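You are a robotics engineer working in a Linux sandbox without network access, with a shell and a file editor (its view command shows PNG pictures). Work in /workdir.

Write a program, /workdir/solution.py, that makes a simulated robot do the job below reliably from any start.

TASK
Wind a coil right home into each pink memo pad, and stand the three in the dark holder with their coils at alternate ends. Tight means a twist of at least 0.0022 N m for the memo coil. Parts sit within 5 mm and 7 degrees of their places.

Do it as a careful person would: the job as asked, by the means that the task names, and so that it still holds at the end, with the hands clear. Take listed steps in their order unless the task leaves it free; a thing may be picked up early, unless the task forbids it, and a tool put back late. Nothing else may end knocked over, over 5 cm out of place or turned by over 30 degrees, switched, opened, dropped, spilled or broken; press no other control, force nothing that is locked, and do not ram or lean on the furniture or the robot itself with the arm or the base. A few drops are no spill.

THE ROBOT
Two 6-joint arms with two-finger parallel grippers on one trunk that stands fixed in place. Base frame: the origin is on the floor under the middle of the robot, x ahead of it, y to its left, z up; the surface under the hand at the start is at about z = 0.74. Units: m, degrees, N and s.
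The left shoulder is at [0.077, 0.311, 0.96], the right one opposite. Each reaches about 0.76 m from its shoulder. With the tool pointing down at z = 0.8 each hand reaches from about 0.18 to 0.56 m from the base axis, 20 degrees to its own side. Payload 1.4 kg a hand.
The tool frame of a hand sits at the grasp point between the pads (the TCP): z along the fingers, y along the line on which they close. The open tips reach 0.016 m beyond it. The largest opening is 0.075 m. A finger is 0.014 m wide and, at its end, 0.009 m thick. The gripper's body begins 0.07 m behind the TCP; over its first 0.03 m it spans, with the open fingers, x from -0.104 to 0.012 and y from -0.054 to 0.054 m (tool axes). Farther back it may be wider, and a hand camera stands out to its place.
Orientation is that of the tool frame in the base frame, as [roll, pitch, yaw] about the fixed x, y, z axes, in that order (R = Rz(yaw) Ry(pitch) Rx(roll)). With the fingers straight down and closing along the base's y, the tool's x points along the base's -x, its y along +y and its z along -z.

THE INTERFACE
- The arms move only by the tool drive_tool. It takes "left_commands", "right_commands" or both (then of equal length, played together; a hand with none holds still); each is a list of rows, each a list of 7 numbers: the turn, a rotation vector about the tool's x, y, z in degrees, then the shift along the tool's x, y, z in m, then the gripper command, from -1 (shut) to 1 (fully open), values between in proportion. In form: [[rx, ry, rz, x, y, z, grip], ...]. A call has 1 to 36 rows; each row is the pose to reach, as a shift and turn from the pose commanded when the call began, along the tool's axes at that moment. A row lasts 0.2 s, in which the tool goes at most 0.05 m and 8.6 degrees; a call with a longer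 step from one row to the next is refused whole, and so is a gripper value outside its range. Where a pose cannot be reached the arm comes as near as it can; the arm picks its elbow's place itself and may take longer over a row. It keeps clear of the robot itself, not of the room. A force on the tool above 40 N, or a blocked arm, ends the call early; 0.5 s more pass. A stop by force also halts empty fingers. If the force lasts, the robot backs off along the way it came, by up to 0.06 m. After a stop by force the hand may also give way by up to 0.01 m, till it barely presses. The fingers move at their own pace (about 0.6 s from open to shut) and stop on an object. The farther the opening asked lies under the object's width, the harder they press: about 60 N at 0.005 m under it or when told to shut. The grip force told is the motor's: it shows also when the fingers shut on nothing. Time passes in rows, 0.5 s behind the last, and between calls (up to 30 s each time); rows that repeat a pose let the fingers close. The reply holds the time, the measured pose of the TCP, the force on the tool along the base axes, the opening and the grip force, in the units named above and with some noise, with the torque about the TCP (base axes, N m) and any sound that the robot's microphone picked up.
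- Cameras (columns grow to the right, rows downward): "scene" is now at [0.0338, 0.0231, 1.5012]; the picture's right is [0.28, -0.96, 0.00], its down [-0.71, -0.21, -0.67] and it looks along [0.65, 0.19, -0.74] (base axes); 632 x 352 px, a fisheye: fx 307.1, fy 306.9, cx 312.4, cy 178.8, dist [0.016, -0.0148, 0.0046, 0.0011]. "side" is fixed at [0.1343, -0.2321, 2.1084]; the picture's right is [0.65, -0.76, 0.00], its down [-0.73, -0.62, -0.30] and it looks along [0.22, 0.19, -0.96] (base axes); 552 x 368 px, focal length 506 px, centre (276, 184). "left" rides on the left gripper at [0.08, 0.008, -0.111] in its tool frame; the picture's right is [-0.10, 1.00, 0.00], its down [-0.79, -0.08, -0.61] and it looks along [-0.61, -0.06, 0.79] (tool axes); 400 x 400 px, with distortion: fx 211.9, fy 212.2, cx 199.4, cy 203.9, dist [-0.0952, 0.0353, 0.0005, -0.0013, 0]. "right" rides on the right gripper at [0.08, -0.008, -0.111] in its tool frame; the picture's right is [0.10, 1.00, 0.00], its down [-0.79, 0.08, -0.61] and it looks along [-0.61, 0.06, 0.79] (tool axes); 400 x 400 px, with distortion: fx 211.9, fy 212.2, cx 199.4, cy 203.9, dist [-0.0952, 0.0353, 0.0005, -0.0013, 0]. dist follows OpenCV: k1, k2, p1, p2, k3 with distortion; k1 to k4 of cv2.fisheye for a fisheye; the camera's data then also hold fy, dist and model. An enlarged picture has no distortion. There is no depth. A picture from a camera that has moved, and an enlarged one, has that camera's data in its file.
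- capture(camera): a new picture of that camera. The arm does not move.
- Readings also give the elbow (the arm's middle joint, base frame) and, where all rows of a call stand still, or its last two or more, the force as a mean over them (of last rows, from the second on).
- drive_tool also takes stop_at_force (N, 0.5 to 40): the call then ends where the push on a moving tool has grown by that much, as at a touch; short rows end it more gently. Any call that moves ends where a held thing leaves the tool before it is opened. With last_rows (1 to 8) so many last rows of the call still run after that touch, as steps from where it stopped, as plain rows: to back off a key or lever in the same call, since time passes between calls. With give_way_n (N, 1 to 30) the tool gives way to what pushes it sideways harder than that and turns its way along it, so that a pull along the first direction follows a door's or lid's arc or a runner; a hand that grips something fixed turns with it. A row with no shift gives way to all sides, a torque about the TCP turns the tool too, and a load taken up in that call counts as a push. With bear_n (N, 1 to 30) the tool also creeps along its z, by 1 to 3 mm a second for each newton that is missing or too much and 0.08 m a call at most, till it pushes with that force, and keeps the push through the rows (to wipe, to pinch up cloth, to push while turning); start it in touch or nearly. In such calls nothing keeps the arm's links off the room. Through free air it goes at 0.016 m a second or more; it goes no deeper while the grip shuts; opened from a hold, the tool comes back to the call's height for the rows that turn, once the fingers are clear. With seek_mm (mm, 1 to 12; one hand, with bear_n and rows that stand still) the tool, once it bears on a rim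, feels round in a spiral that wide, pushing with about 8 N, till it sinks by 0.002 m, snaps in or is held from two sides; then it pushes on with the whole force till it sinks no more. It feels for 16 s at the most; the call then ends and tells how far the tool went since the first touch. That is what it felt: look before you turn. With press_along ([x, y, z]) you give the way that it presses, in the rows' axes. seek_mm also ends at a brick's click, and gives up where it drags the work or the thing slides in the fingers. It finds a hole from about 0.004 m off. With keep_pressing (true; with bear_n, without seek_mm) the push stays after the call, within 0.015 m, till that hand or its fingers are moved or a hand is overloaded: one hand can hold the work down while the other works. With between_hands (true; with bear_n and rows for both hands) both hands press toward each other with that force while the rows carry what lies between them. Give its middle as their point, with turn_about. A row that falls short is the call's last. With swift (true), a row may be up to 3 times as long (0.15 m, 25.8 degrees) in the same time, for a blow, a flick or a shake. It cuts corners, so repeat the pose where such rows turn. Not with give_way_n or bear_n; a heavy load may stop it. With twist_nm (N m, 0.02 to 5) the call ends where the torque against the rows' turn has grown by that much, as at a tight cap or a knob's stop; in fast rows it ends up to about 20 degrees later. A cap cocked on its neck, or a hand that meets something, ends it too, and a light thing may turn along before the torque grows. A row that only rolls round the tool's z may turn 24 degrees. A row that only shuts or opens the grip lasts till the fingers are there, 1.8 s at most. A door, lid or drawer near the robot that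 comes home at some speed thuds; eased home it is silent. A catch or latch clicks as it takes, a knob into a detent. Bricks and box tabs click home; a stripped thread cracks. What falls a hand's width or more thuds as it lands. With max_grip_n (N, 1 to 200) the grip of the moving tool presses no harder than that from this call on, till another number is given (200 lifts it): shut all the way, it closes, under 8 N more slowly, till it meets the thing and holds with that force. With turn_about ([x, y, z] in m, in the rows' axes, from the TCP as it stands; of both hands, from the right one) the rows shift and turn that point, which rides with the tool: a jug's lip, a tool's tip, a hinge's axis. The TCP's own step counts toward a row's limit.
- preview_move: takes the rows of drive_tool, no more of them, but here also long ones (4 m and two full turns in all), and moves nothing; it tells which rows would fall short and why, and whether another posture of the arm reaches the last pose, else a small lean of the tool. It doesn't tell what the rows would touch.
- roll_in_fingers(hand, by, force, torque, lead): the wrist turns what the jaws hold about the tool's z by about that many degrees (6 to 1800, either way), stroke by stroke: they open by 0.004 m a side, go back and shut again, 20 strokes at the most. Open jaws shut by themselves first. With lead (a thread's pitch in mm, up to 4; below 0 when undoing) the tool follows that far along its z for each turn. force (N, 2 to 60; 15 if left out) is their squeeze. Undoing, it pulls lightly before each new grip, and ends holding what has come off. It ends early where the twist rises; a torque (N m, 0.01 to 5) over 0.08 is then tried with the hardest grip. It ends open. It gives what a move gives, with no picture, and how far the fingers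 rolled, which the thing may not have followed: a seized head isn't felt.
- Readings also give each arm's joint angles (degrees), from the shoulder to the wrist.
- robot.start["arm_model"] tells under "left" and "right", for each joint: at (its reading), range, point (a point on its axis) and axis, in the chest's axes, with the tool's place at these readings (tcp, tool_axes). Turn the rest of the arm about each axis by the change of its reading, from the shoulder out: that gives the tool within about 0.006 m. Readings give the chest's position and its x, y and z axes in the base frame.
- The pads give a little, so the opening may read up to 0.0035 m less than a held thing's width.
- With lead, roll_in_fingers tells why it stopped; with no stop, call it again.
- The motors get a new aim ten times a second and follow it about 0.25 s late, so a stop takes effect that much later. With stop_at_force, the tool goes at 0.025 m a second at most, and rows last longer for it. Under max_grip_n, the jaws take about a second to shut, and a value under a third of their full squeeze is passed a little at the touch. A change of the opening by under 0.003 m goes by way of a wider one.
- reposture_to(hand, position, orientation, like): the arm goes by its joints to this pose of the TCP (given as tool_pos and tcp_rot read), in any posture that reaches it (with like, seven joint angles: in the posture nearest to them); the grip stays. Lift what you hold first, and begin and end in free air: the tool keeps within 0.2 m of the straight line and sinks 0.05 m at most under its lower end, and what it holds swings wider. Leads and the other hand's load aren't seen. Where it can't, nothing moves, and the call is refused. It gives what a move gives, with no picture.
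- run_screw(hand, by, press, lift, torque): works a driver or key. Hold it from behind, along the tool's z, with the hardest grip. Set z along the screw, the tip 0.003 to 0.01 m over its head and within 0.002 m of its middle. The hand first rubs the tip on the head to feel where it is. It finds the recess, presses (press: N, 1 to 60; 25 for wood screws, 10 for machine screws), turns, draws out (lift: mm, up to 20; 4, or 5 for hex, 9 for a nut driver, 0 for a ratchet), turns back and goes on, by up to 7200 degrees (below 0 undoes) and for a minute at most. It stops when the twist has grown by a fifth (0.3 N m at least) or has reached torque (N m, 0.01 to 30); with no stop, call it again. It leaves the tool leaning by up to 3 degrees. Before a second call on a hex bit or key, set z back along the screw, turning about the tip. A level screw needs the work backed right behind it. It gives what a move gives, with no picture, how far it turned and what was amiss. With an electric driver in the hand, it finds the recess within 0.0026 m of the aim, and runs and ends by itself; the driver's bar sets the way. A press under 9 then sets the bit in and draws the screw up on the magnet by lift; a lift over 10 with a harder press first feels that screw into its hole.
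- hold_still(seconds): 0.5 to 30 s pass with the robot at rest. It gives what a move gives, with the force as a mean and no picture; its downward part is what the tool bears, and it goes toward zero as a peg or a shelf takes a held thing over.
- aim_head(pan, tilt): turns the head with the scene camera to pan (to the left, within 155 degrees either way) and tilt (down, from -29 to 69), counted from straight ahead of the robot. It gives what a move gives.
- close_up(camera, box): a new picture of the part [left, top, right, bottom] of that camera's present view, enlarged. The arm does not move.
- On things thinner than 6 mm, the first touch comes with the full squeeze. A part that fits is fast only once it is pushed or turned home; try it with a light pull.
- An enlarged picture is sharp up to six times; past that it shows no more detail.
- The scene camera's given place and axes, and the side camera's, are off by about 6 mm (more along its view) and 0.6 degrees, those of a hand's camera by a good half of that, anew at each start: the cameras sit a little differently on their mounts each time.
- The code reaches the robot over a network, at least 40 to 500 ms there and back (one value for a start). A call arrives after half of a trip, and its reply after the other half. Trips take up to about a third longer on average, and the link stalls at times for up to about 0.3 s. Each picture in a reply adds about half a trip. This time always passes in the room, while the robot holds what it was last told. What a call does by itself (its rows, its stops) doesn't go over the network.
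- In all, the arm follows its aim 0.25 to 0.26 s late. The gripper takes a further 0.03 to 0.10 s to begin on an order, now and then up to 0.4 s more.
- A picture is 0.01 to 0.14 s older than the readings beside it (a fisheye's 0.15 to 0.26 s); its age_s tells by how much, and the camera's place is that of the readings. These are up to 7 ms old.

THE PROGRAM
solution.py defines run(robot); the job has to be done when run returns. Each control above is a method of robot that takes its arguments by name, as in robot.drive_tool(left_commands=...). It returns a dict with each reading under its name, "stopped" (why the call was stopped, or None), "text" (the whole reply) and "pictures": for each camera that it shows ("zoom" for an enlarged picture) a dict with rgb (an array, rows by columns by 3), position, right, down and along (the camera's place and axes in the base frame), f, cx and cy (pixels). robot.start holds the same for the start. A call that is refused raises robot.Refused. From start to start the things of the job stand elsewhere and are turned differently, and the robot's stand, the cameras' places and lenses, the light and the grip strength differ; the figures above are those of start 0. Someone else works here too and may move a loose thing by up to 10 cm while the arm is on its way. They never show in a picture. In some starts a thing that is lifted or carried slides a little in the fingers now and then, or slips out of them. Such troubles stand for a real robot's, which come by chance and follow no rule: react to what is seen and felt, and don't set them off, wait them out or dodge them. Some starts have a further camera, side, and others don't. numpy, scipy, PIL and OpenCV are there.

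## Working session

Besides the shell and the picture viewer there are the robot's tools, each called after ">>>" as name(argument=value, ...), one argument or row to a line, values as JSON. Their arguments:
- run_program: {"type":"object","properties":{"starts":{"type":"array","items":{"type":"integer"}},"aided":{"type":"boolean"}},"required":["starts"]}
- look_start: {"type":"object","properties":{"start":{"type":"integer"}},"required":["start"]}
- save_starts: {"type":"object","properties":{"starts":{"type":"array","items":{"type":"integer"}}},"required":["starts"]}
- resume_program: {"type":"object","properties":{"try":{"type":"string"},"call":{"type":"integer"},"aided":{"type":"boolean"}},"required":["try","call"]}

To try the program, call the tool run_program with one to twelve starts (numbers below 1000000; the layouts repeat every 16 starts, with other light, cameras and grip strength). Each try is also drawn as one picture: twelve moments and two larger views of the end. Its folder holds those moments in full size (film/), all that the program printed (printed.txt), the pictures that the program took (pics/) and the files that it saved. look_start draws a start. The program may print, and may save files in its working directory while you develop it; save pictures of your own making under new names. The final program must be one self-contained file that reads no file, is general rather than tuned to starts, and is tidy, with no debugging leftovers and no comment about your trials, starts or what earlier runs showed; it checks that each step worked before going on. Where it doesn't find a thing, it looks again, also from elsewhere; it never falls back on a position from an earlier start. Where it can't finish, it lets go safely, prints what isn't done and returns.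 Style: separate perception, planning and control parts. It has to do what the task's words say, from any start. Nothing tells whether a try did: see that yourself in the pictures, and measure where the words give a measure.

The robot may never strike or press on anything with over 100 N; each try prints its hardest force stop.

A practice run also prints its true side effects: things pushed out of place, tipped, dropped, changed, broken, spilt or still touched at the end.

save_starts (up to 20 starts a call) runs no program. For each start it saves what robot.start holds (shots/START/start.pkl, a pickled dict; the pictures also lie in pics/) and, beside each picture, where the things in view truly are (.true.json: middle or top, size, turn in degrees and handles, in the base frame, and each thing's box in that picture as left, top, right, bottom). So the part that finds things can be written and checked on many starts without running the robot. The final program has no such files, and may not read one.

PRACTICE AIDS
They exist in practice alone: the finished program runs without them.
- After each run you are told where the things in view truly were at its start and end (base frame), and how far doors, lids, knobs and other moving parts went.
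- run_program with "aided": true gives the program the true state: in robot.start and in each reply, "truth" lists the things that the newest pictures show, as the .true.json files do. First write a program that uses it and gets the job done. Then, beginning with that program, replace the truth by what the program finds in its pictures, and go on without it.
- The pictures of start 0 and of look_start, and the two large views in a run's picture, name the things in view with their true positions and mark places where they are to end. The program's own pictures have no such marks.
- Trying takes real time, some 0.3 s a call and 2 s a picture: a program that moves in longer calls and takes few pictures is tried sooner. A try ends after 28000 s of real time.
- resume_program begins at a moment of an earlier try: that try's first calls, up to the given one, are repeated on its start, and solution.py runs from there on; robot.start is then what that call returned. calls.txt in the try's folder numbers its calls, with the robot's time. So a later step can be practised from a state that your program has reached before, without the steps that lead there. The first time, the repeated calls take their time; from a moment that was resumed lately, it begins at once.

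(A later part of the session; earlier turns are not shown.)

```bash
cd /workdir && python3 audit.py 033 2>&1 | tail -40
```

```text
('left', 'bind') 510 [0.59 0.63 0.7  0.83] [116.  157.9 190.  268. ] fail 0
('left', 'calib') 60 [0.73 0.74 0.75 0.84] [226. 226. 230. 336.] fail 0
('left', 'takeleft') 87 [0.76 0.76 0.78 0.87] [ 76.    78.58  87.3  138.  ] fail 0
('right', 'calib') 60 [0.66 0.67 0.69 0.81] [118.   124.49 136.7  234.  ] fail 0
('right', 'takeright') 338 [0.51 0.53 0.59 0.84] [ 87.    97.48 138.   229.  ] fail 0
('scene', 'calib') 12 [0.75 0.75 0.75 0.8 ] [843. 843. 843. 904.] fail 0
coil 510 [0.88 0.91 0.93 0.98] [ 68.    69.09  74.   122.5 ]
('bind', 1) 438 [0.33 0.48 0.72 0.84] [28.   40.74 56.   68.5 ] [0.33 0.48 0.72 0.84] [1. 1. 1. 1.] [99. 99. 99. 99.] fail []
('takeleft', 5) 58 [0.56 0.58 0.62 0.72] [142.  142.  150.7 177.5] [0.45 0.48 0.53 0.64] [0.71 0.78 0.89 0.95] [39.   40.71 45.85 64.  ] fail []
('takeleft', 21) 29 [0.56 0.56 0.57 0.61] [129.   129.28 131.2  141.  ] [0.31 0.31 0.32 0.38] [0.92 0.93 0.96 0.99] [76.  77.4 81.4 87. ] fail []
('takeright', 5) 108 [0.56 0.57 0.6  0.69] [118.   121.84 144.35 167.5 ] [0.44 0.44 0.47 0.6 ] [0.7  0.8  0.9  0.97] [35. 36. 38. 58.] fail []
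('takeright', 21) 230 [0.43 0.5  0.55 0.63] [ 61.    69.87  85.35 131.5 ] [0.28 0.3  0.34 0.45] [0.   0.   0.   0.96] [ 0.  0.  0. 77.] fail []
centre [-0.93  -0.719  0.045  0.45   1.67 ]
```

```bash
cd /workdir && cp -r src src_033 && ./final.sh final_v2.py && sed -n 1,480p final_v2.py
```

```text
1893 lines
"""Wind a coil into each of three memo pads and stand the pads in the holder.

The left hand takes each coil off its peg and screws it into a pad that stands in the rack.
Each pad then goes to the holder in the right hand, by way of the cloth if that hand cannot
reach it. The hands' cameras guide every approach and keep the arms calibrated.
A step that fails is taken up again; a pad that has fallen over is first stood up.

Parts: geometry, shapes of the things, perception, planning, control, the job.
Poses are 4 x 4 matrices. Lengths are in metres, and angles in degrees unless stated.
"""
from collections import namedtuple
from contextlib import suppress
from itertools import product

import cv2
import numpy as np
from scipy.ndimage import map_coordinates
from scipy.spatial.transform import Rotation

MM = 1e-3
HANDS = ("left", "right")
PADS = ("pad 1", "pad 2", "pad 3")
COILS = ("coil 1", "coil 2", "coil 3")


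class Trouble(Exception):
    """A step did not work out."""


# ---------------------------------------------------------------------------
# Geometry
# ---------------------------------------------------------------------------

def frame(rotation=None, origin=(0, 0, 0)):
    pose = np.eye(4)
    pose[:3, 3] = origin
    if rotation is not None:
        pose[:3, :3] = rotation
    return pose


def shift(x=0.0, y=0.0, z=0.0):
    return frame(origin=(x, y, z))


def turn(axis, degrees):
    return frame(Rotation.from_euler(axis, degrees, degrees=True).as_matrix())


def inverse(pose):
    back = pose[:3, :3].T
    return frame(back, -back @ pose[:3, 3])


def carry(pose, points):
    return np.asarray(points, float) @ pose[:3, :3].T + pose[:3, 3]


def nudge(vector):
    """The pose of a rotation vector (radians) followed by a shift."""
    return frame(cv2.Rodrigues(np.array(vector[:3], float))[0], vector[3:6])


def difference(goal, pose):
    """Rotation vector (radians) and shift from pose to goal, in the base axes."""
    spin = Rotation.from_matrix(goal[:3, :3] @ pose[:3, :3].T).as_rotvec()
    return np.r_[spin, goal[:3, 3] - pose[:3, 3]]


def displaced(pose, vector):
    """The pose after a turn about its own origin and a shift, in the base axes."""
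    return frame(nudge(vector)[:3, :3] @ pose[:3, :3], pose[:3, 3] + vector[3:6])


def within(a, b, distance=np.inf, degrees=np.inf):
    """Whether two poses are within a distance and an angle of each other."""
    step = difference(a, b)
    return np.linalg.norm(step[3:]) < distance and np.degrees(np.linalg.norm(step[:3])) < degrees


def from_axes(axes, origin):
    u, _, v = np.linalg.svd(np.array(axes, float).T)
    return frame(u @ v, origin)


def swung(a, b):
    """The smallest turn that takes one unit vector to another."""
    axis = np.cross(a, b)
    sine = max(np.linalg.norm(axis), 1e-12)
    return nudge([*axis / sine * np.arctan2(sine, np.dot(a, b)), 0, 0, 0])


def upright(origin, yaw=0.0):
    return shift(*origin) @ turn("z", yaw)


def heading(pose):
    return np.degrees(np.arctan2(pose[1, 0], pose[0, 0]))


def levelled(pose):
    """The upright pose with the same heading, at zero height."""
    return upright((*pose[:2, 3], 0), heading(pose))


def stands(pose):
    return pose[2, 2] > 0.7


def spread(degrees, metres):
    """Standard deviations of a pose: three of the turn, three of the shift."""
    return np.r_[np.radians(np.broadcast_to(degrees, 3)), np.broadcast_to(metres, 3)]


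class Chain:
    """Kinematics of one arm, in radians of its six moving joints."""

    JOINTS = [0, 1, 3, 4, 5, 6]

    def __init__(self, start, hand):
        model = start["arm_model"][hand]
        chest = from_axes(start["chest axes"], start["chest position"])
        axes = np.array(model["axis"], float)[self.JOINTS] @ chest[:3, :3].T
        self.axes = axes / np.linalg.norm(axes, axis=1)[:, None]
        self.points = carry(chest, model["point"])[self.JOINTS]
        self.home = np.radians(model["at"])[self.JOINTS]
        self.limits = np.radians(model["range"])[self.JOINTS]
        self.home_tool = chest @ from_axes(model["tool_axes"], model["tcp"])

    def _links(self, joints):
        links = [np.eye(4)]
        for axis, point, angle in zip(self.axes, self.points, joints - self.home):
            rotation = cv2.Rodrigues(axis * angle)[0]
            links.append(links[-1] @ frame(rotation, point - rotation @ point))
        return np.array(links)

    def tool(self, joints):
        return self._links(joints)[-1] @ self.home_tool

    def solve(self, goal, joints):
        """The joints that put the tool at goal, or None if there are none near."""
        for _ in range(30):
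            links = self._links(joints)
            tool = links[-1] @ self.home_tool
            error = difference(goal, tool)
            if abs(error).max() < 1e-5:
                return joints
            axes = np.einsum("nij,nj->ni", links[:-1, :3, :3], self.axes)
            points = np.einsum("nij,nj->ni", links[:-1, :3, :3], self.points) + links[:-1, :3, 3]
            slope = np.c_[axes, np.cross(axes, tool[:3, 3] - points)].T
            step = np.linalg.solve(slope.T @ slope + 1e-6 * np.eye(6), slope.T @ error)
            joints = joints + step * min(1.0, 0.4 / abs(step).max())
        return None

    def margin(self, joints):
        """Degrees from the nearest joint limit."""
        return np.degrees(np.minimum(joints - self.limits[:, 0], self.limits[:, 1] - joints).min())


# ---------------------------------------------------------------------------
# Shapes of the things
# ---------------------------------------------------------------------------

CLOTH, WOOD, DARK_WOOD, PINK, PAPER, STEEL, HIDDEN = range(7)
COLOURS = np.array([[105, 135, 165], [175, 130, 85], [105, 65, 45], [205, 28, 108],
                    [215, 212, 228], [180, 180, 190], [0, 0, 0]], float)

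TABLE_HEIGHT = 0.74
PINCH = 8 * MM  # from the TCP towards the fingertips, to where things are held
PLATE = 12.2 * MM
WALL_HEIGHT = 20 * MM
SCREW_RADIUS, SCREW_HEIGHT = 3.7 * MM, 0.65 * MM
PAD_LENGTH, PAD_THICKNESS, PAD_HEIGHT = 90 * MM, 8.1 * MM, 58 * MM
COIL_RADIUS, COIL_PITCH, COIL_TURNS, WIRE = 6.47 * MM, 7.5 * MM, 10, 1.4 * MM
COIL_LENGTH, COIL_WIDTH = COIL_PITCH * COIL_TURNS, 2 * COIL_RADIUS + WIRE

# Frames: a fixture's is at the middle of its plate's top, a pad's at the middle
# of its foot with the holes towards -x, a coil's at its foot with the wire's end at +y.
RACK_SLOTS = [shift(y=y * MM) for y in (-55, 0, 55)]
HOLDER_SLOTS = [shift(y=-34 * MM), turn("z", 180), shift(y=34 * MM)]
PEGS = {coil: shift(x=x * MM, z=0.6 * MM) for coil, x in zip(COILS, (-50, 0, 50))}
THREAD = shift(x=-44 * MM)

# The half turns that leave a pad's outline as it is; the first two also leave it standing.
PAD_FLIPS = [np.eye(4)] + [shift(z=PAD_HEIGHT / 2) @ turn(axis, 180) @ shift(z=-PAD_HEIGHT / 2) for axis in "zxy"]

# Heights of a coil's foot in its pad: at the first hole, and wound right home.
COIL_SEATED, COIL_HOME = 55.8 * MM, 2.6 * MM
COIL_PLAY = 0.35 * MM  # along its axis


class Shape:
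    """Boxes (low corner, high corner, materials across x, y and z) and screw heads, in mm."""

    def __init__(self, boxes, screws=()):
        corners = np.array([box[:2] for box in boxes], float) * MM
        self.low, self.high = corners.min(axis=1), corners.max(axis=1)
        self.materials = np.array([np.broadcast_to(box[2], 3) for box in boxes])
        self.screws = np.array(screws, float).reshape(-1, 2) * MM
        self.points, self.tangents = self._outline()

    def _outline(self):
        """Points and tangents along all edges."""
        points, tangents = [np.zeros((0, 3))], [np.zeros((0, 3))]
        for low, high, materials in zip(self.low, self.high, self.materials):
            if materials[0] == HIDDEN:
                continue
            for axis, first, second in product(range(3), (low, high), (low, high)):
                length = high[axis] - low[axis]
                count = max(4, round(length / (4 * MM)))
                end = min(2 * MM, length / 3)
                edge = np.zeros((count, 3))
                edge[:, axis] = np.linspace(low[axis] + end, high[axis] - end, count)
                edge[:, axis - 1], edge[:, axis - 2] = first[axis - 1], second[axis - 2]
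                points.append(edge)
                tangents.append(np.tile(np.eye(3)[axis], (count, 1)))
        angles = np.arange(12) * np.pi / 6
        ring = np.c_[np.cos(angles), np.sin(angles), np.zeros(12)]
        for x, y in self.screws:
            points.append(SCREW_RADIUS * ring + (x, y, SCREW_HEIGHT))
            tangents.append(np.roll(ring, -3, axis=0))
        return np.vstack(points), np.vstack(tangents)

    def holds_any(self, points):
        return ((points[:, None] > self.low) & (points[:, None] < self.high)).all(axis=2).any()

    def cast(self, origin, rays):
        """How far along each ray the shape is met (inf if not), and its material there."""
        rays = np.where(abs(rays) < 1e-9, 1e-9, rays)
        a, b = (self.low - origin) / rays[:, None], (self.high - origin) / rays[:, None]
        near = np.minimum(a, b)
        enter = near.max(axis=2)
        enter[(enter > np.maximum(a, b).min(axis=2)) | (enter < 0)] = np.inf
        rows, box = np.arange(len(rays)), enter.argmin(axis=1)
        depth, material = enter[rows, box], self.materials[box, near[rows, box].argmax(axis=1)]
        level = (SCREW_HEIGHT - origin[2]) / rays[:, 2]
        for screw in self.screws:
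            off = np.linalg.norm(origin[:2] + level[:, None] * rays[:, :2] - screw, axis=1)
            hit = (off < SCREW_RADIUS) & (level > 0) & (level < depth)
            depth[hit], material[hit] = level[hit], STEEL
        return depth, material


def slotted_plate(half_x, half_y, screw, slots, material):
    """A plate with two side walls and an end stop for each slot; its near edge bears a label."""
    thickness, height = PLATE / MM, WALL_HEIGHT / MM
    boxes = [((-half_x, -half_y, -thickness), (half_x, half_y, 0), material),
             ((-half_x - 0.2, -36, -thickness), (-half_x, 36, 0), HIDDEN)]
    walls = [((-28.2, 4.8, 0), (49.8, 8.8, height)), ((-28.2, -4.8, 0), (49.8, -8.8, height)),
             ((45.8, -4.8, 0), (49.8, 4.8, height))]
    for slot, wall in product(slots, walls):
        boxes.append((*carry(slot, np.array(wall) * MM) / MM, material))
    return Shape(boxes, [(a * screw[0], b * screw[1]) for a, b in product((-1, 1), repeat=2)])


def gripper_shape(gap):
    """A rough outline of the fingers and the gripper's body, in the tool frame."""
    boxes = [((-106, -62, -100), (14, 62, -62), HIDDEN)]
    inner = gap / 2 / MM
    for side, (front, back, width, thickness) in product(
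            (-1, 1), ((16, 6, 12, 5), (6, -10, 28, 10), (-10, -30, 44, 18), (-30, -70, 75, 32))):
        boxes.append(((-width, side * inner, back), (7, side * (inner + thickness), front), HIDDEN))
    return Shape(boxes)


def helix(turns):
    """Points on the middle of the wire, that many turns from its lower end."""
    angle = 2 * np.pi * turns
    return np.c_[-COIL_RADIUS * np.sin(angle), COIL_RADIUS * np.cos(angle), COIL_PITCH * turns]


def screwed(degrees):
    """The motion of a coil along its own helix; clockwise from above takes it down."""
    return turn("z", degrees) @ shift(z=degrees / 360 * COIL_PITCH)


FIXTURES = {
    "rack": slotted_plate(69.5, 94.1, (61, 86.5), RACK_SLOTS, WOOD),
    "holder": slotted_plate(69.3, 62.8, (60.7, 55.2), HOLDER_SLOTS, DARK_WOOD),
    "board": Shape([((-79.3, -24.8, -PLATE / MM), (79.3, 24.8, 0), WOOD)], [(-70.8, 0), (70.8, 0)]),
}
PAD = Shape([(np.array([-PAD_LENGTH / 2, -PAD_THICKNESS / 2, 0]) / MM,
              np.array([PAD_LENGTH / 2, PAD_THICKNESS / 2, PAD_HEIGHT]) / MM, (PAPER, PINK, PAPER))])

# The room that an open hand needs behind its fingertips, in the tool frame: fingers, body, camera.
HAND_ROOM = Shape([((-55, -52, -35), (12, 52, -15), STEEL), ((-108, -59, -150), (17, 59, -35), STEEL),
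                   ((17, -35, -150), (105, 35, -85), STEEL)])
TRUNK_FRONT = 0.155


# ---------------------------------------------------------------------------
# Perception: pictures
# ---------------------------------------------------------------------------

def chroma(rgb):
    """Colour without brightness: red against blue, and purple against green."""
    share = (rgb + 6.0) / (rgb + 6.0).sum(axis=-1, keepdims=True)
    return np.stack([share[..., 0] - share[..., 2],
                     (share[..., 0] + share[..., 2]) / 2 - share[..., 1]], axis=-1)


TONES = chroma(COLOURS)


def picture_pose(picture):
    return from_axes([picture[axis] for axis in ("right", "down", "along")], picture["position"])


class View:
    """A picture and its lens. Points and rays are in the frame of the camera."""

    def __init__(self, picture, camera_pose):
        self.rgb = np.asarray(picture["rgb"], np.float32)
        self.size = np.array(self.rgb.shape[1::-1])
        self.axes = camera_pose[:3, :3].T @ picture_pose(picture)[:3, :3]
        self.focal = np.array([picture["f"], picture.get("fy", picture["f"])])
        self.centre = np.array([picture["cx"], picture["cy"]]) - 0.5
        self.lens, self.dist = picture.get("model"), picture.get("dist")

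    def _distort(self, flat):
        square = (flat ** 2).sum(axis=-1, keepdims=True)
        if self.lens == "fisheye":
            radius = np.sqrt(square) + 1e-12
            angle = np.arctan(radius)
            return flat * angle / radius * np.polyval([*self.dist[::-1], 1.0], angle ** 2)
        if self.lens is not None:
            k1, k2, p1, p2, k3 = self.dist
            skew = 2 * (flat @ [p2, p1])[..., None] * flat + square * [p2, p1]
            return flat * np.polyval([k3, k2, k1, 1.0], square) + skew
        return flat

    def pixels(self, points):
        points = points @ self.axes
        flat = np.clip(points[..., :2] / np.maximum(points[..., 2:], 1e-3), -4, 4)
        return self._distort(flat) * self.focal + self.centre

    def rays(self, pixels):
        seen = (np.asarray(pixels, float) - self.centre) / self.focal
        flat = seen.copy()
        for _ in range(25 if self.lens else 0):
            flat = np.clip(flat + seen - self._distort(flat), -4, 4)
        return np.concatenate([flat, np.ones_like(flat[..., :1])], axis=-1) @ self.axes.T

    def shows(self, points, border=5):
        pixels = self.pixels(points)
        return (points[..., 2] > 0.03) & ((pixels > border) & (pixels < self.size - 1 - border)).all(axis=-1)

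    def across(self, points, tangents):
        """Pixels of points on a curve, the curve's normals there, and its foreshortening."""
        pixels = self.pixels(points)
        along = self.pixels(points + 0.1 * MM * tangents) - pixels
        length = np.maximum(np.linalg.norm(along, axis=1), 1e-9)
        return (pixels, np.c_[-along[:, 1], along[:, 0]] / length[:, None],
                length * points[:, 2] / (0.1 * MM * self.focal[0]))


def sample(image, pixels):
    """An image's values between its pixels."""
    if image.ndim == 3:
        return np.stack([sample(image[..., k], pixels) for k in range(image.shape[2])], axis=-1)
    return map_coordinates(image, [pixels[..., 1], pixels[..., 0]], order=1, mode="nearest")


def nearest(image, pixels):
    """An image's values at the nearest pixels."""
    spot = np.clip(np.rint(pixels).astype(int), 0, np.array(image.shape[1::-1]) - 1)
    return image[spot[..., 1], spot[..., 0]]


def cast(scene, rays):
    """Depth and material along rays from the camera; scene maps names to (shape, pose)."""
    depth, material = np.full(len(rays), np.inf), np.full(len(rays), CLOTH)
    for shape, pose in scene.values():
        met, made_of = shape.cast(inverse(pose)[:3, 3], rays @ pose[:3, :3])
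        material = np.where(met < depth, made_of, material)
        depth = np.minimum(met, depth)
    return depth, material


# ---------------------------------------------------------------------------
# Perception: fitting outlines
# ---------------------------------------------------------------------------

Edges = namedtuple("Edges", "points pixels normals before after")
Fit = namedtuple("Fit", "values information agreeing sought")


class Marks(namedtuple("Marks", "view name points normals found sought")):
    """Points of a thing's outline, and where across the outline a picture shows them."""

    def errors(self, pose):
        """The misses, in units of what may be expected of a true mark."""
        points = carry(pose, self.points)
        noise = np.hypot(0.4, 0.15 * MM * self.view.focal[0] / np.maximum(points[:, 2], 0.05))
        return ((self.view.pixels(points) - self.found) * self.normals).sum(axis=1) / noise


def expected_edges(view, scene, name, side=2.0):
    """The parts of a thing's outline that should show between two different colours."""
    shape, pose = scene[name]
    points = carry(pose, shape.points)
    pixels, normals, length = view.across(points, shape.tangents @ pose[:3, :3].T)
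    keep = np.flatnonzero(view.shows(points) & (length > 0.2))
    keep = keep[cast(scene, points[keep])[0] > 0.995]
    far_a, a, b, far_b = (cast(scene, view.rays(pixels[keep] + step * normals[keep]))[1]
                          for step in (-side, -0.3, 0.3, side))
    clear = (far_a == a) & (far_b == b) & (a != HIDDEN) & (b != HIDDEN)
    clear &= np.linalg.norm(TONES[a] - TONES[b], axis=1) > 0.1
    keep = keep[clear]
    return Edges(shape.points[keep], pixels[keep], normals[keep], a[clear], b[clear])


def find_edges(view, scene, name, reach):
    """Look across each expected edge, up to reach pixels, for its change of colour."""
    edges = expected_edges(view, scene, name)
    steps = np.arange(-reach - 3, reach + 3.01, 0.5)
    profile = sample(view.rgb, edges.pixels[:, None] + steps[:, None] * edges.normals[:, None])
    tone, before, after = chroma(profile), TONES[edges.before, None], TONES[edges.after, None]
    level = (tone * (after - before)).sum(axis=2) / ((after - before) ** 2).sum(axis=2)
    rise, steep = level[:, 8:] - level[:, :-8], level[:, 5:-3] - level[:, 3:-5]
    miss = np.linalg.norm(tone[:, :-8] - before, axis=2) + np.linalg.norm(tone[:, 8:] - after, axis=2)
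    score = np.minimum(rise, 1) + steep - 1.5 * miss - 0.2 * (steps[4:-4] / reach) ** 2
    rows, best = np.arange(len(score)), score[:, 2:-2].argmax(axis=1) + 2
    good = (rise[rows, best] > 0.4) & (miss[rows, best] < 0.3)
    offset = steps[best + 4]
    for _ in range(2):
        middle = np.clip(np.rint((offset - steps[0]) * 2).astype(int), 4, len(steps) - 5)
        window = profile[rows[:, None], middle[:, None] + np.arange(-4, 5)]
        change = window[:, -1:] - window[:, :1]
        part = ((window - window[:, :1]) * change).sum(axis=2) / np.maximum((change ** 2).sum(axis=2), 1)
        below = (part[:, 1:-1] < 0.5).sum(axis=1)
        low, high = part[rows, below], part[rows, below + 1]
        offset = steps[middle] + (below - 4 + np.clip((0.5 - low) / np.maximum(high - low, 1e-3), 0, 1)) / 2
    good &= np.linalg.norm(change[:, 0], axis=1) > 20
    found = edges.pixels + offset[:, None] * edges.normals
    return Marks(view, name, edges.points[good], edges.normals[good], found[good], len(good))


def best_turn(view, scene, names, reach):
    """The turn of the camera, up to reach radians, that best lays the outlines on the picture."""
    edges = Edges(*map(np.concatenate, zip(*(expected_edges(view, scene, name, 3.0) for name in names))))
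    if len(edges.points) == 0:
        return np.eye(4)
    tone = chroma(cv2.GaussianBlur(view.rgb, (0, 0), 1.0))
    likeness = np.exp(-((tone[:, :, None] - TONES) ** 2).sum(axis=-1) / (2 * 0.09 ** 2))
    every = slice(None, None, max(1, len(edges.points) // 150))
    sides = [(view.rays(edges.pixels + step * edges.normals)[every], material[every])
             for step, material in ((-3, edges.before), (3, edges.after))]
    angles = np.arange(-reach, reach, 2.0 / view.focal[0])
    turns = Rotation.from_rotvec(list(product(angles, angles, (-reach / 3, 0, reach / 3)))).as_matrix()
    score = 1.0
    for rays, material in sides:
        spot = np.clip(np.rint(view.pixels(rays @ turns)).astype(int), 0, view.size - 1)
        score = score * likeness[spot[..., 1], spot[..., 0], material]
    return frame(turns[score.mean(axis=1).argmax()])


def adjust(find, poses_of, mean, information, values, reaches):
    """Robust least squares between a prior and the marks that find() gives at ever smaller reach."""
    for reach in reaches:
        marks = find(values, reach)

        def errors(trial):
            poses = poses_of(trial)
            return np.concatenate([group.errors(poses[group.name]) for group in marks])

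        misses = errors(values)
        slope = np.stack([(errors(values + 1e-6 * unit) - misses) / 1e-6
                          for unit in np.eye(len(values))], axis=1)
        share = min(1.0, 60 / max(len(misses), 1))
        for step in range(7):
            weights = share / (1 + (misses / max(1.5, 2.5 * reach * 0.6 ** step)) ** 2) ** 2
            total = information + slope.T @ (slope * weights[:, None])
            values = values - np.linalg.solve(total, slope.T @ (weights * misses) + information @ (values - mean))
            misses = errors(values)
    poses = poses_of(values)
    agreeing = [(abs(group.errors(poses[group.name])) < 2.5).sum() for group in marks]
    return Fit(values, total, np.array(agreeing), np.array([group.sought for group in marks]))
```

```bash
cd /workdir && sed -n 481,960p final_v2.py
```

```text
# ---------------------------------------------------------------------------
# Perception: pads and coils
# ---------------------------------------------------------------------------

def paper_lines():
    """Points and tangents along the middle of a pad's four narrow faces."""
    corners = np.array([(-1, 0, 0), (-1, 0, 1), (1, 0, 1), (1, 0, 0), (-1, 0, 0)]) * (PAD_LENGTH / 2, 0, PAD_HEIGHT)
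    points, tangents = [], []
    for start, way in zip(corners, np.diff(corners, axis=0)):
        length = np.linalg.norm(way)
        for along in np.arange(2 * MM, length - MM, 1.5 * MM):
            points.append(start + way * along / length)
            tangents.append(way / length)
    return np.array(points), np.array(tangents)


PAPER_LINES = paper_lines()


def find_paper(view, scene, name, reach):
    """Look across a pad's narrow faces, up to reach pixels, for the middle of the white band."""
    pose = scene[name][1]
    points = carry(pose, PAPER_LINES[0])
    _, normals, length = view.across(points, PAPER_LINES[1] @ pose[:3, :3].T)
    sides = [points + sign * 0.4 * PAD_THICKNESS * pose[:3, 1] for sign in (-1, 1)]
    width = abs(((view.pixels(sides[0]) - view.pixels(sides[1])) * normals).sum(axis=1)) / 0.8
    keep = np.flatnonzero(view.shows(points) & (length > 0.25) & (width > 5) & (cast(scene, points)[0] > 0.998))
    points, normals, width = points[keep], normals[keep], width[keep]
    offsets = np.linspace(-reach, reach, 4 * reach + 1) * PAD_THICKNESS / width[:, None]
    lightness = np.log(view.rgb[..., 1] + 10)

    def level(aside):
        return sample(lightness, view.pixels(points[:, None] + (offsets + aside)[..., None] * pose[:3, 1]))

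    span = PAD_THICKNESS * np.maximum(0.05, 0.9 / width)[:, None]
    falls = np.array([level(sign * (PAD_THICKNESS / 2 - span)) - level(sign * (PAD_THICKNESS / 2 + span))
                      for sign in (-1, 1)])
    score = np.sqrt(np.maximum(falls, 0).prod(axis=0))
    rows, best = np.arange(len(score)), score.argmax(axis=1)
    near_best = abs(np.arange(score.shape[1]) - best[:, None]) < 6
    weights = np.maximum(score - 0.6 * score[rows, best, None], 0) * near_best
    good = (falls[:, rows, best].min(axis=0) > 0.15) & (best > 0) & (best < 4 * reach)
    middle = (weights * offsets).sum(axis=1) / np.maximum(weights.sum(axis=1), 1e-9)
    found = view.pixels(points + middle[:, None] * pose[:3, 1])
    return Marks(view, name, PAPER_LINES[0][keep][good], normals[good], found[good], len(good))


class WireImage:
    """How much each pixel of a view looks like dark wire at a given distance."""

    STEPS = 36

    def __init__(self, view, scene, distance):
        self.view, self.scene = view, scene
        self.width = WIRE * view.focal[0] / max(distance, 0.05)
        size = 2 * int(1.5 * self.width + 0.5) + 1
        self.bright = cv2.GaussianBlur(view.rgb.max(axis=2), (0, 0), 0.6)
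        self.ground = cv2.morphologyEx(self.bright, cv2.MORPH_CLOSE,
                                       cv2.getStructuringElement(cv2.MORPH_ELLIPSE, (size, size)))
        dark = np.clip((self.ground - self.bright) / (self.ground + 10) / 0.45, 0, 1)
        self.dark = cv2.GaussianBlur(dark, (0, 0), 0.3 * self.width)

    def _unhidden(self, points):
        return self.view.shows(points) & (cast(self.scene, points)[0] > 0.995)

    def _plain(self, points):
        """Where wire would show: unhidden, and before something lighter than itself."""
        pixels, unhidden = self.view.pixels(points), self._unhidden(points)
        if not unhidden.any():
            return unhidden
        wire = np.percentile(nearest(self.bright, pixels[unhidden]), 35)
        return unhidden & (nearest(self.ground, pixels) > 1.5 * wire + 15)

    def _crossings(self, pixels, turns):
        """Which points of the helix lie over which others in the picture."""
        close = np.linalg.norm(pixels[:, None] - pixels, axis=2) < 1.1 * self.width
        return close & (abs(turns[:, None] - turns) > 0.25)

    def best_shift(self, pose, reach):
        """The pose within reach of the given one whose helix covers the most wire."""
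        points = carry(pose, helix(np.arange(0, COIL_TURNS, 1 / 17)))
        points = points[self._unhidden(points)]
        if len(points) < 20:
            return pose
        sideways = np.arange(-reach, reach + 1e-6, 0.75 * MM)
        shifts = np.array(list(product(sideways, sideways, np.arange(-5, 5) * COIL_PITCH / 10))) @ pose[:3, :3].T
        score = nearest(self.dark, self.view.pixels(points + shifts[:, None])).mean(axis=1)
        return shift(*shifts[score.argmax()]) @ pose

    def find_wire(self, pose, reach):
        """Look across the helix, where it does not cross itself, for the middle of the wire."""
        turns = np.arange(0.1, COIL_TURNS - 0.1, 1 / self.STEPS)
        points = carry(pose, helix(turns))
        tangents = carry(pose, helix(turns + 1e-3)) - points
        pixels, normals, _ = self.view.across(points, tangents / np.linalg.norm(tangents, axis=1)[:, None])
        keep = self._plain(points) & ~self._crossings(pixels, turns).any(axis=1)
        pixels, normals = pixels[keep], normals[keep]
        steps = np.linspace(-1, 1, 21) * reach * self.width / 4
        profile = sample(self.dark, pixels[:, None] + steps[:, None] * normals[:, None])
        rows, best = np.arange(len(profile)), profile[:, 1:-1].argmax(axis=1) + 1
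        left, peak, right = (profile[rows, best + k] for k in (-1, 0, 1))
        good = (peak > 0.4) & (peak >= left) & (peak >= right)
        offset = steps[best] + (steps[1] - steps[0]) * (right - left) / np.maximum(4 * peak - 2 * (left + right), 1e-6)
        found = pixels + offset[:, None] * normals
        return Marks(self.view, "coil", helix(turns[keep][good]), normals[good], found[good], len(good))

    def best_ends(self, pose):
        """Screw the pose along its helix until the wire's ends match the picture."""
        spare, length = 3 * self.STEPS, COIL_TURNS * self.STEPS
        turns = np.arange(-spare, length + spare) / self.STEPS
        points = carry(pose, helix(turns))
        pixels, outward = self.view.pixels(points), abs(turns - COIL_TURNS / 2)
        covered = (self._crossings(pixels, turns) & (outward < outward[:, None])).any(axis=1)
        evidence = np.clip((sample(self.dark, pixels) - 0.6) / 0.15, -1, 1) * (self._plain(points) & ~covered)
        score = np.convolve(evidence, np.ones(length), "valid")
        degrees = np.arange(-spare, spare + 1) * 360 / self.STEPS
        best = (score - abs(degrees) / 90).argmax()
        return pose @ screwed(degrees[best])


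def fit_coil(view, scene, guess, reach):
    """A coil's pose in the camera's frame, or None if the picture shows none within reach of the guess."""
    middle = shift(z=COIL_LENGTH / 2)
    image = WireImage(view, scene, (guess @ middle)[2, 3])
    pose = image.best_shift(guess, reach)
    for reaches in ((4, 4, 3), (3, 2)):
        def poses_of(values, pivot=pose @ middle):
            return {"coil": pivot @ nudge(values) @ inverse(middle)}

        fit = adjust(lambda values, span: [image.find_wire(poses_of(values)["coil"], span)], poses_of,
                     np.zeros(6), np.diag(spread((4, 4, 0.5), 3 * MM) ** -2), np.zeros(6), reaches)
        pose = image.best_ends(poses_of(fit.values)["coil"])
    return pose if fit.agreeing[0] > max(25, 0.6 * fit.sought[0]) else None


def fit_pad(views, scene, guesses, pivot, doubt, bound=None, held=False):
    """A pad's pose in the camera's frame, or None if the pictures show none near the guesses.

    The doubt is that of a turn about a pivot in the pad, and of a shift, in the pad's axes.
    If the pad has a coil in it, bound is the coil's pose in the pad; some of its wire has to show,
    unless the pad is held, when the fingers may hide it. The first guess is favoured.
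    """
    if bound is not None:
        image = WireImage(views[-1], scene, (guesses[0] @ bound @ shift(z=COIL_LENGTH / 2))[2, 3])

    def fit_from(guess):
        def poses_of(values):
            pose = guess @ shift(*pivot) @ nudge(values) @ inverse(shift(*pivot))
            return {"pad": pose} if bound is None else {"pad": pose, "coil": pose @ bound @ shift(z=values[6])}

        def find(values, reach):
            poses = poses_of(values)
            staged = {**scene, "pad": (PAD, poses["pad"])}
            view = views[0] if reach > 5 else views[-1]
            marks = [find_edges(view, staged, "pad", reach), find_paper(view, staged, "pad", reach)]
            if bound is not None:
                image.scene = staged
                marks.append(image.find_wire(poses["coil"], min(reach, 4)))
            return marks

        fit = adjust(find, poses_of, np.zeros(7), np.diag(np.r_[doubt, COIL_PLAY] ** -2), np.zeros(7), (8, 6, 5, 3, 2))
        wire, missing_wire = fit.agreeing[2:].sum(), (fit.sought - fit.agreeing)[2:].sum()
        if (fit.agreeing.sum() < max(15, 0.25 * fit.sought.sum())
                or fit.agreeing[:2].sum() < 0.17 * fit.sought[:2].sum()
                or (bound is not None and wire + 6 * held < max(6, missing_wire))):
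            return -np.inf, None
        score = fit.agreeing.sum() + 4 * min(wire, 6) - 2 * missing_wire + 4 * (guess is guesses[0])
        return score, poses_of(fit.values)["pad"]

    return max(map(fit_from, guesses), key=lambda pair: pair[0])[1]


# ---------------------------------------------------------------------------
# Perception: the bench
# ---------------------------------------------------------------------------

def level_grid(middle, half_x, half_y, cell):
    """Points on a level plane round a middle; x grows down the rows and y along them."""
    xs, ys = (np.arange(-round(half / cell), round(half / cell) + 1) * cell for half in (half_x, half_y))
    return np.stack(np.broadcast_arrays(xs[:, None], ys, 0.0), axis=-1) + middle


def plan_view(view, camera, grid):
    """The picture as seen from above on a level grid, and the cells that it covers."""
    points = carry(inverse(camera), grid)
    return sample(view.rgb, view.pixels(points)), view.shows(points, 1)


def beyond(pose, halves, points):
    """How far points are outside an oblong with those half sides at a level pose; below zero inside it."""
    return (abs(carry(inverse(pose), points))[..., :2] - halves[:2]).max(axis=-1)


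def find_plates(view, camera):
    """Rough x, y and yaw (radians) of the three wooden plates, by name; those not seen are left out.

    They are told apart by size. The largest is sought first, and each patch of wood serves for one only.
    """
    grid = level_grid((0.5, 0, TABLE_HEIGHT + PLATE), 0.4, 0.7, 4 * MM)
    offsets = level_grid((0, 0, 0), 0.16, 0.16, 4 * MM)
    rgb, covered = plan_view(view, camera, grid)
    warmth = chroma(rgb)[..., 0]
    wood = (covered & (warmth > 0.06)).astype(np.float32)
    not_cloth = (~covered | (warmth > 0.03)).astype(np.float32)
    found = {}
    for name, shape in FIXTURES.items():
        best, place = 0.6, None
        for yaw in range(-44, 45, 4):
            outside = beyond(turn("z", yaw), shape.high[0], offsets)
            plate, ring = outside < 0, (outside > 10 * MM) & (outside < 30 * MM)
            score = cv2.filter2D(wood, -1, plate / plate.sum()) - 1.5 * cv2.filter2D(not_cloth, -1, ring / ring.sum())
            if score.max() > best:
                best, place = score.max(), upright(grid[np.unravel_index(score.argmax(), score.shape)], yaw)
        if place is not None:
            found[name] = (*place[:2, 3], np.radians(heading(place)))
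            wood[beyond(place, shape.high[0], grid) < 10 * MM] = 0
    return found


def best_oblong(grid, cells, width):
    """The upright pose at which an oblong of a pad's length and that width matches a patch of cells, or None."""
    offsets = level_grid((0, 0, 0), 0.066, 0.066, grid[1, 0, 0] - grid[0, 0, 0])
    best, pose = 0.65, None
    for yaw in range(-90, 90, 3):
        outside = beyond(turn("z", yaw), (PAD_LENGTH / 2, width / 2), offsets)
        inside, ring = outside < 0, (outside > 4 * MM) & (outside < 10 * MM)
        score = cv2.filter2D(cells.astype(np.float32), -1, inside / inside.sum() - ring / ring.sum())
        if score.max() > best:
            best, pose = score.max(), upright(grid[np.unravel_index(score.argmax(), score.shape)], yaw)
    return pose


def find_loose_pads(view, camera, grid, free):
    """Rough poses, either way round, of a pad that lies on a grid or stands on its free cells.

    A cell is under a standing pad if the picture is pink or white at every height above it.
    """
    rgb, covered = plan_view(view, camera, grid + (0, 0, PAD_THICKNESS))
    face = best_oblong(grid, covered & (chroma(rgb)[..., 1] > 0.1), PAD_HEIGHT)
    if face is not None:
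        yield face @ shift(y=PAD_HEIGHT / 2, z=COIL_RADIUS) @ turn("x", 90)
    under = free.copy()
    for height in (8 * MM, PAD_HEIGHT / 2, PAD_HEIGHT - 3 * MM):
        rgb, covered = plan_view(view, camera, grid + (0, 0, height))
        tone, bright = chroma(rgb), rgb.max(axis=-1)
        warmth = tone[..., 0] - np.median(tone[covered, 0])
        white = (warmth > 0.06) & (warmth < 0.22) & (bright > 0.6 * np.median(bright))
        under &= covered & (white | (tone[..., 1] > 0.1))
    foot = best_oblong(grid, under, PAD_THICKNESS)
    if foot is not None:
        yield foot


ArmState = namedtuple("ArmState", "tool joints gap")
Sight = namedtuple("Sight", "camera pose views")


def read_arm(reply, hand):
    rotation = Rotation.from_euler("xyz", reply[f"{hand}_tcp_rot"], degrees=True).as_matrix()
    return ArmState(frame(rotation, reply[f"{hand}_tool_pos"]),
                    np.radians(reply[f"{hand}_joint angles"])[Chain.JOINTS], reply[f"{hand}_finger_gap"])


class World:
    """Where everything is.

    One Kalman filter holds the places of the fixtures together with how far the joints and
    cameras are off their readings. Each loose thing is held relative to what bears it.
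    """

    DOUBTS = {
        "left joints": spread(2.0, np.radians(2.0)), "right joints": spread(2.0, np.radians(2.0)),
        "left": spread(0.3, 2.5 * MM), "right": spread(0.3, 2.5 * MM), "scene": spread(0.5, 4 * MM),
        "play": np.radians([0.15, 0.1, 0.1, 0.1, 0.15, 0.2]), "table": np.array([4 * MM]),
        **{name: np.array([12 * MM, 12 * MM, np.radians(3)]) for name in FIXTURES},
    }

    def __init__(self, start):
        self.chains = {hand: Chain(start, hand) for hand in HANDS}
        self.note(start)
        self.mounts = {hand: inverse(self.arms[hand].tool) @ picture_pose(start["pictures"][hand])
                       for hand in HANDS}
        ends = np.cumsum([len(doubt) for doubt in self.DOUBTS.values()])
        self.part = {name: slice(end - len(doubt), end) for (name, doubt), end in zip(self.DOUBTS.items(), ends)}
        self.values = np.zeros(ends[-1])
        self.covariance = np.diag(np.concatenate(list(self.DOUBTS.values())) ** 2)
        self.things = {}
        self.tight = set()
        self.playing = None
        self.postures = {hand: self.arms[hand].joints for hand in HANDS}

    def note(self, reply):
        self.arms = {hand: read_arm(reply, hand) for hand in HANDS}

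    def _reset(self, name, values=0.0):
        part = self.part[name]
        self.values[part] = values
        self.covariance[part, :] = self.covariance[:, part] = 0.0
        self.covariance[part, part] = np.diag(self.DOUBTS[name] ** 2)

    def set_out(self, plates):
        """Begin with the plates as roughly found, the pads in the rack and the coils on their pegs."""
        for name, place in plates.items():
            self._reset(name, place)
        self.things.update({pad: ("rack", slot) for pad, slot in zip(PADS, RACK_SLOTS)})
        self.things.update({coil: ("board", peg) for coil, peg in PEGS.items()})

    def joint_errors(self, hand, values=None):
        values = self.values if values is None else values
        return values[self.part[f"{hand} joints"]] + values[self.part["play"]] * (hand == self.playing)

    def pose(self, name, values=None):
        values = self.values if values is None else values
        if name in self.things:
            bearer, relative = self.things[name]
            return self.pose(bearer, values) @ relative
        if name in HANDS:
            chain, arm = self.chains[name], self.arms[name]
            return (chain.tool(arm.joints + self.joint_errors(name, values))
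                    @ inverse(chain.tool(arm.joints)) @ arm.tool)
        table = shift(z=TABLE_HEIGHT + values[self.part["table"]][0])
        if name == "table":
            return table
        x, y, yaw = values[self.part[name]]
        return table @ nudge((0, 0, yaw, x, y, PLATE))

    def bearer(self, name):
        return self.things[name][0]

    def borne_by(self, bearer):
        """The first thing that a hand, pad or fixture bears, or None."""
        return next((name for name in self.things if self.bearer(name) == bearer), None)

    def put(self, name, bearer, pose=None):
        """From now on a thing moves with that bearer."""
        pose = self.pose(name) if pose is None else pose
        self.things[name] = (bearer, inverse(self.pose(bearer)) @ pose)

    def over(self, fixture, points):
        """Which points are above a fixture's plate."""
        return beyond(self.pose(fixture), FIXTURES[fixture].high[0], points) < 0

    def over_plates(self, points):
        return np.any([self.over(fixture, points) for fixture in FIXTURES], axis=0)

    def put_down(self, name, pose):
        """From now on a thing is borne by the fixture or the table that is under it."""
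        self.put(name, next((fixture for fixture in FIXTURES if self.over(fixture, pose[:3, 3])), "table"), pose)

    def standing(self, pose):
        """How a pad stands at the place and heading of a pose: on the cloth, on a plate or aslant over its edge."""
        along = np.linspace(-PAD_LENGTH / 2, PAD_LENGTH / 2, 31)
        pose = self.pose("table") @ levelled(pose)
        high = self.over_plates(carry(pose, np.outer(along, (1, 0, 0))))
        if not 0 < high.mean() < 0.62:
            return pose @ shift(z=PLATE * high.any())
        low_end = -np.sign(along[high].mean())
        heel, pitch = shift(x=low_end * PAD_LENGTH / 2), np.arcsin(PLATE / ((~high).mean() * PAD_LENGTH))
        return pose @ heel @ turn("y", low_end * np.degrees(pitch)) @ inverse(heel)

    def obstacles(self, pad):
        """Points all over the fixtures and the loose things, but for one pad and its coil."""
        outlines = {**{name: shape.points for name, shape in FIXTURES.items()}, **dict.fromkeys(PADS, PAD.points),
                    **dict.fromkeys(COILS, helix(np.arange(0, COIL_TURNS, 0.25)))}
        return np.vstack([carry(self.pose(name), points) for name, points in outlines.items()
                          if name not in (pad, self.borne_by(pad))])

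    def let_fall(self, name):
        """A thing has left the fingers: a coil is to be sought on its peg, a pad on whatever is under it."""
        if name in COILS:
            self.things[name] = ("board", PEGS[name])
        else:
            self.put_down(name, self.standing(self.pose(name)))
            self.tight.clear()  # its fall may have turned any coil

    def camera(self, sight, values=None):
        values = self.values if values is None else values
        seat = self.pose(sight.camera, values) @ self.mounts[sight.camera] if sight.camera in HANDS else sight.pose
        return seat @ nudge(values[self.part[sight.camera]])

    def scene(self, sight, values=None, without=None):
        """The solid things, posed in the frame of the sight's camera."""
        shapes = {**FIXTURES, **{hand: gripper_shape(self.arms[hand].gap) for hand in HANDS},
                  **dict.fromkeys(PADS, PAD)}
        back = inverse(self.camera(sight, values))
        return {name: (shape, back @ self.pose(name, values)) for name, shape in shapes.items() if name != without}

    def _gain(self, measure, noise):
        """Kalman gain and slope for a small vector that depends on the state."""
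        now = measure(self.values)
        slope = np.stack([(measure(self.values + 1e-6 * unit) - now) / 1e-6
                          for unit in np.eye(len(self.values))], axis=1)
        expected = slope @ self.covariance @ slope.T + noise ** 2 * np.eye(len(now))
        return self.covariance @ slope.T @ np.linalg.inv(expected), slope

    def begin_sight(self, camera, pose):
        """A new picture: the joints' play is unknown again, and their sag may have changed."""
        self._reset("play")
        self.playing = camera
        if camera in HANDS:
            self.arms[camera] = self.arms[camera]._replace(tool=pose @ inverse(self.mounts[camera]))
            moved = np.linalg.norm((self.arms[camera].joints - self.postures[camera])[:4])
            self.postures[camera] = self.arms[camera].joints
            self.loosen(camera, np.hypot(0.03, 0.2 * moved))

    def loosen(self, hand, degrees):
        """Trust less what has been learnt of an arm's joints."""
        part = self.part[f"{hand} joints"]
        self.covariance[part, part] += np.eye(6) * np.radians(degrees) ** 2

    def observe(self, sight, search=0.0, each=0.0):
        """Learn from the outlines of the fixtures, if they match and at least a share of each one does.

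        With search, the camera may be so many radians off.
        """
        values = self.values
        if search:
            goal = self.camera(sight) @ best_turn(sight.views[0], self.scene(sight), FIXTURES, search)
            gain, _ = self._gain(lambda trial: difference(self.camera(sight, trial), goal), 1e-4)
            values = values - gain @ difference(self.camera(sight), goal)

        def find(trial, reach):
            scene = self.scene(sight, trial)
            return [find_edges(view, scene, name, reach)
                    for view in (sight.views[:1] if reach > 3 else sight.views) for name in FIXTURES]

        def poses_of(trial):
            back = inverse(self.camera(sight, trial))
            return {name: back @ self.pose(name, trial) for name in FIXTURES}

        fit = adjust(find, poses_of, self.values, np.linalg.inv(self.covariance), values,
                     (10, 7, 5, 3, 2) if search else (5, 3, 2))
        agreeing, sought = (counts.reshape(-1, len(FIXTURES)).sum(axis=0) for counts in (fit.agreeing, fit.sought))
        if agreeing.sum() < max(25, 0.45 * sought.sum()) or (agreeing < each * sought).any():
            return False
        self.values, self.covariance = fit.values, np.linalg.inv(fit.information)
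        return True

    def centre_on(self, hand, point):
        """Learn from a point that is known to lie midway between the shut fingers."""
        part = self.part[hand]
        seen = inverse(self.pose(hand) @ self.mounts[hand] @ nudge(self.values[part]))
        held = {name: seen @ self.pose(name) for name in self.things if self.bearer(name) == hand}

        def aside(values):
            return carry(self.mounts[hand] @ nudge(values[part]) @ seen, point)[1:2]

        gain, slope = self._gain(aside, 0.3 * MM)
        self.values = self.values - gain @ aside(self.values)
        self.covariance = self.covariance - gain @ slope @ self.covariance
        for name, pose in held.items():
            self.things[name] = (hand, self.mounts[hand] @ nudge(self.values[part]) @ pose)


class Eyes:
    """Takes pictures and brings the world up to date with them."""

    def __init__(self, robot, world):
        self.robot, self.world = robot, world

    def capture(self, camera, points=None):
        """A whole picture and, given points, an enlarged one around them."""
        picture = self.robot.capture(camera=camera)["pictures"][camera]
        pose = picture_pose(picture)
        self.world.begin_sight(camera, pose)
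        sight = Sight(camera, pose, [View(picture, pose)])
        if points is not None:
            self.enlarge(sight, points)
        return sight

    def enlarge(self, sight, points):
        whole = sight.views[0]
        pixels = whole.pixels(carry(inverse(self.world.camera(sight)), points))
        half = np.clip(np.ptp(pixels, axis=0).max() / 2 + 3, 20, whole.size.min() / 2 - 1)
        middle = np.clip((pixels.min(axis=0) + pixels.max(axis=0)) / 2, half, whole.size - half)
        box = [int(value) for value in np.r_[middle - half, middle + half]]
        sight.views.append(View(self.robot.close_up(camera=sight.camera, box=box)["pictures"]["zoom"], sight.pose))

    def look(self, hand, points):
        """A picture by a hand's camera, enlarged around some points, from which the hand's place is learnt."""
```

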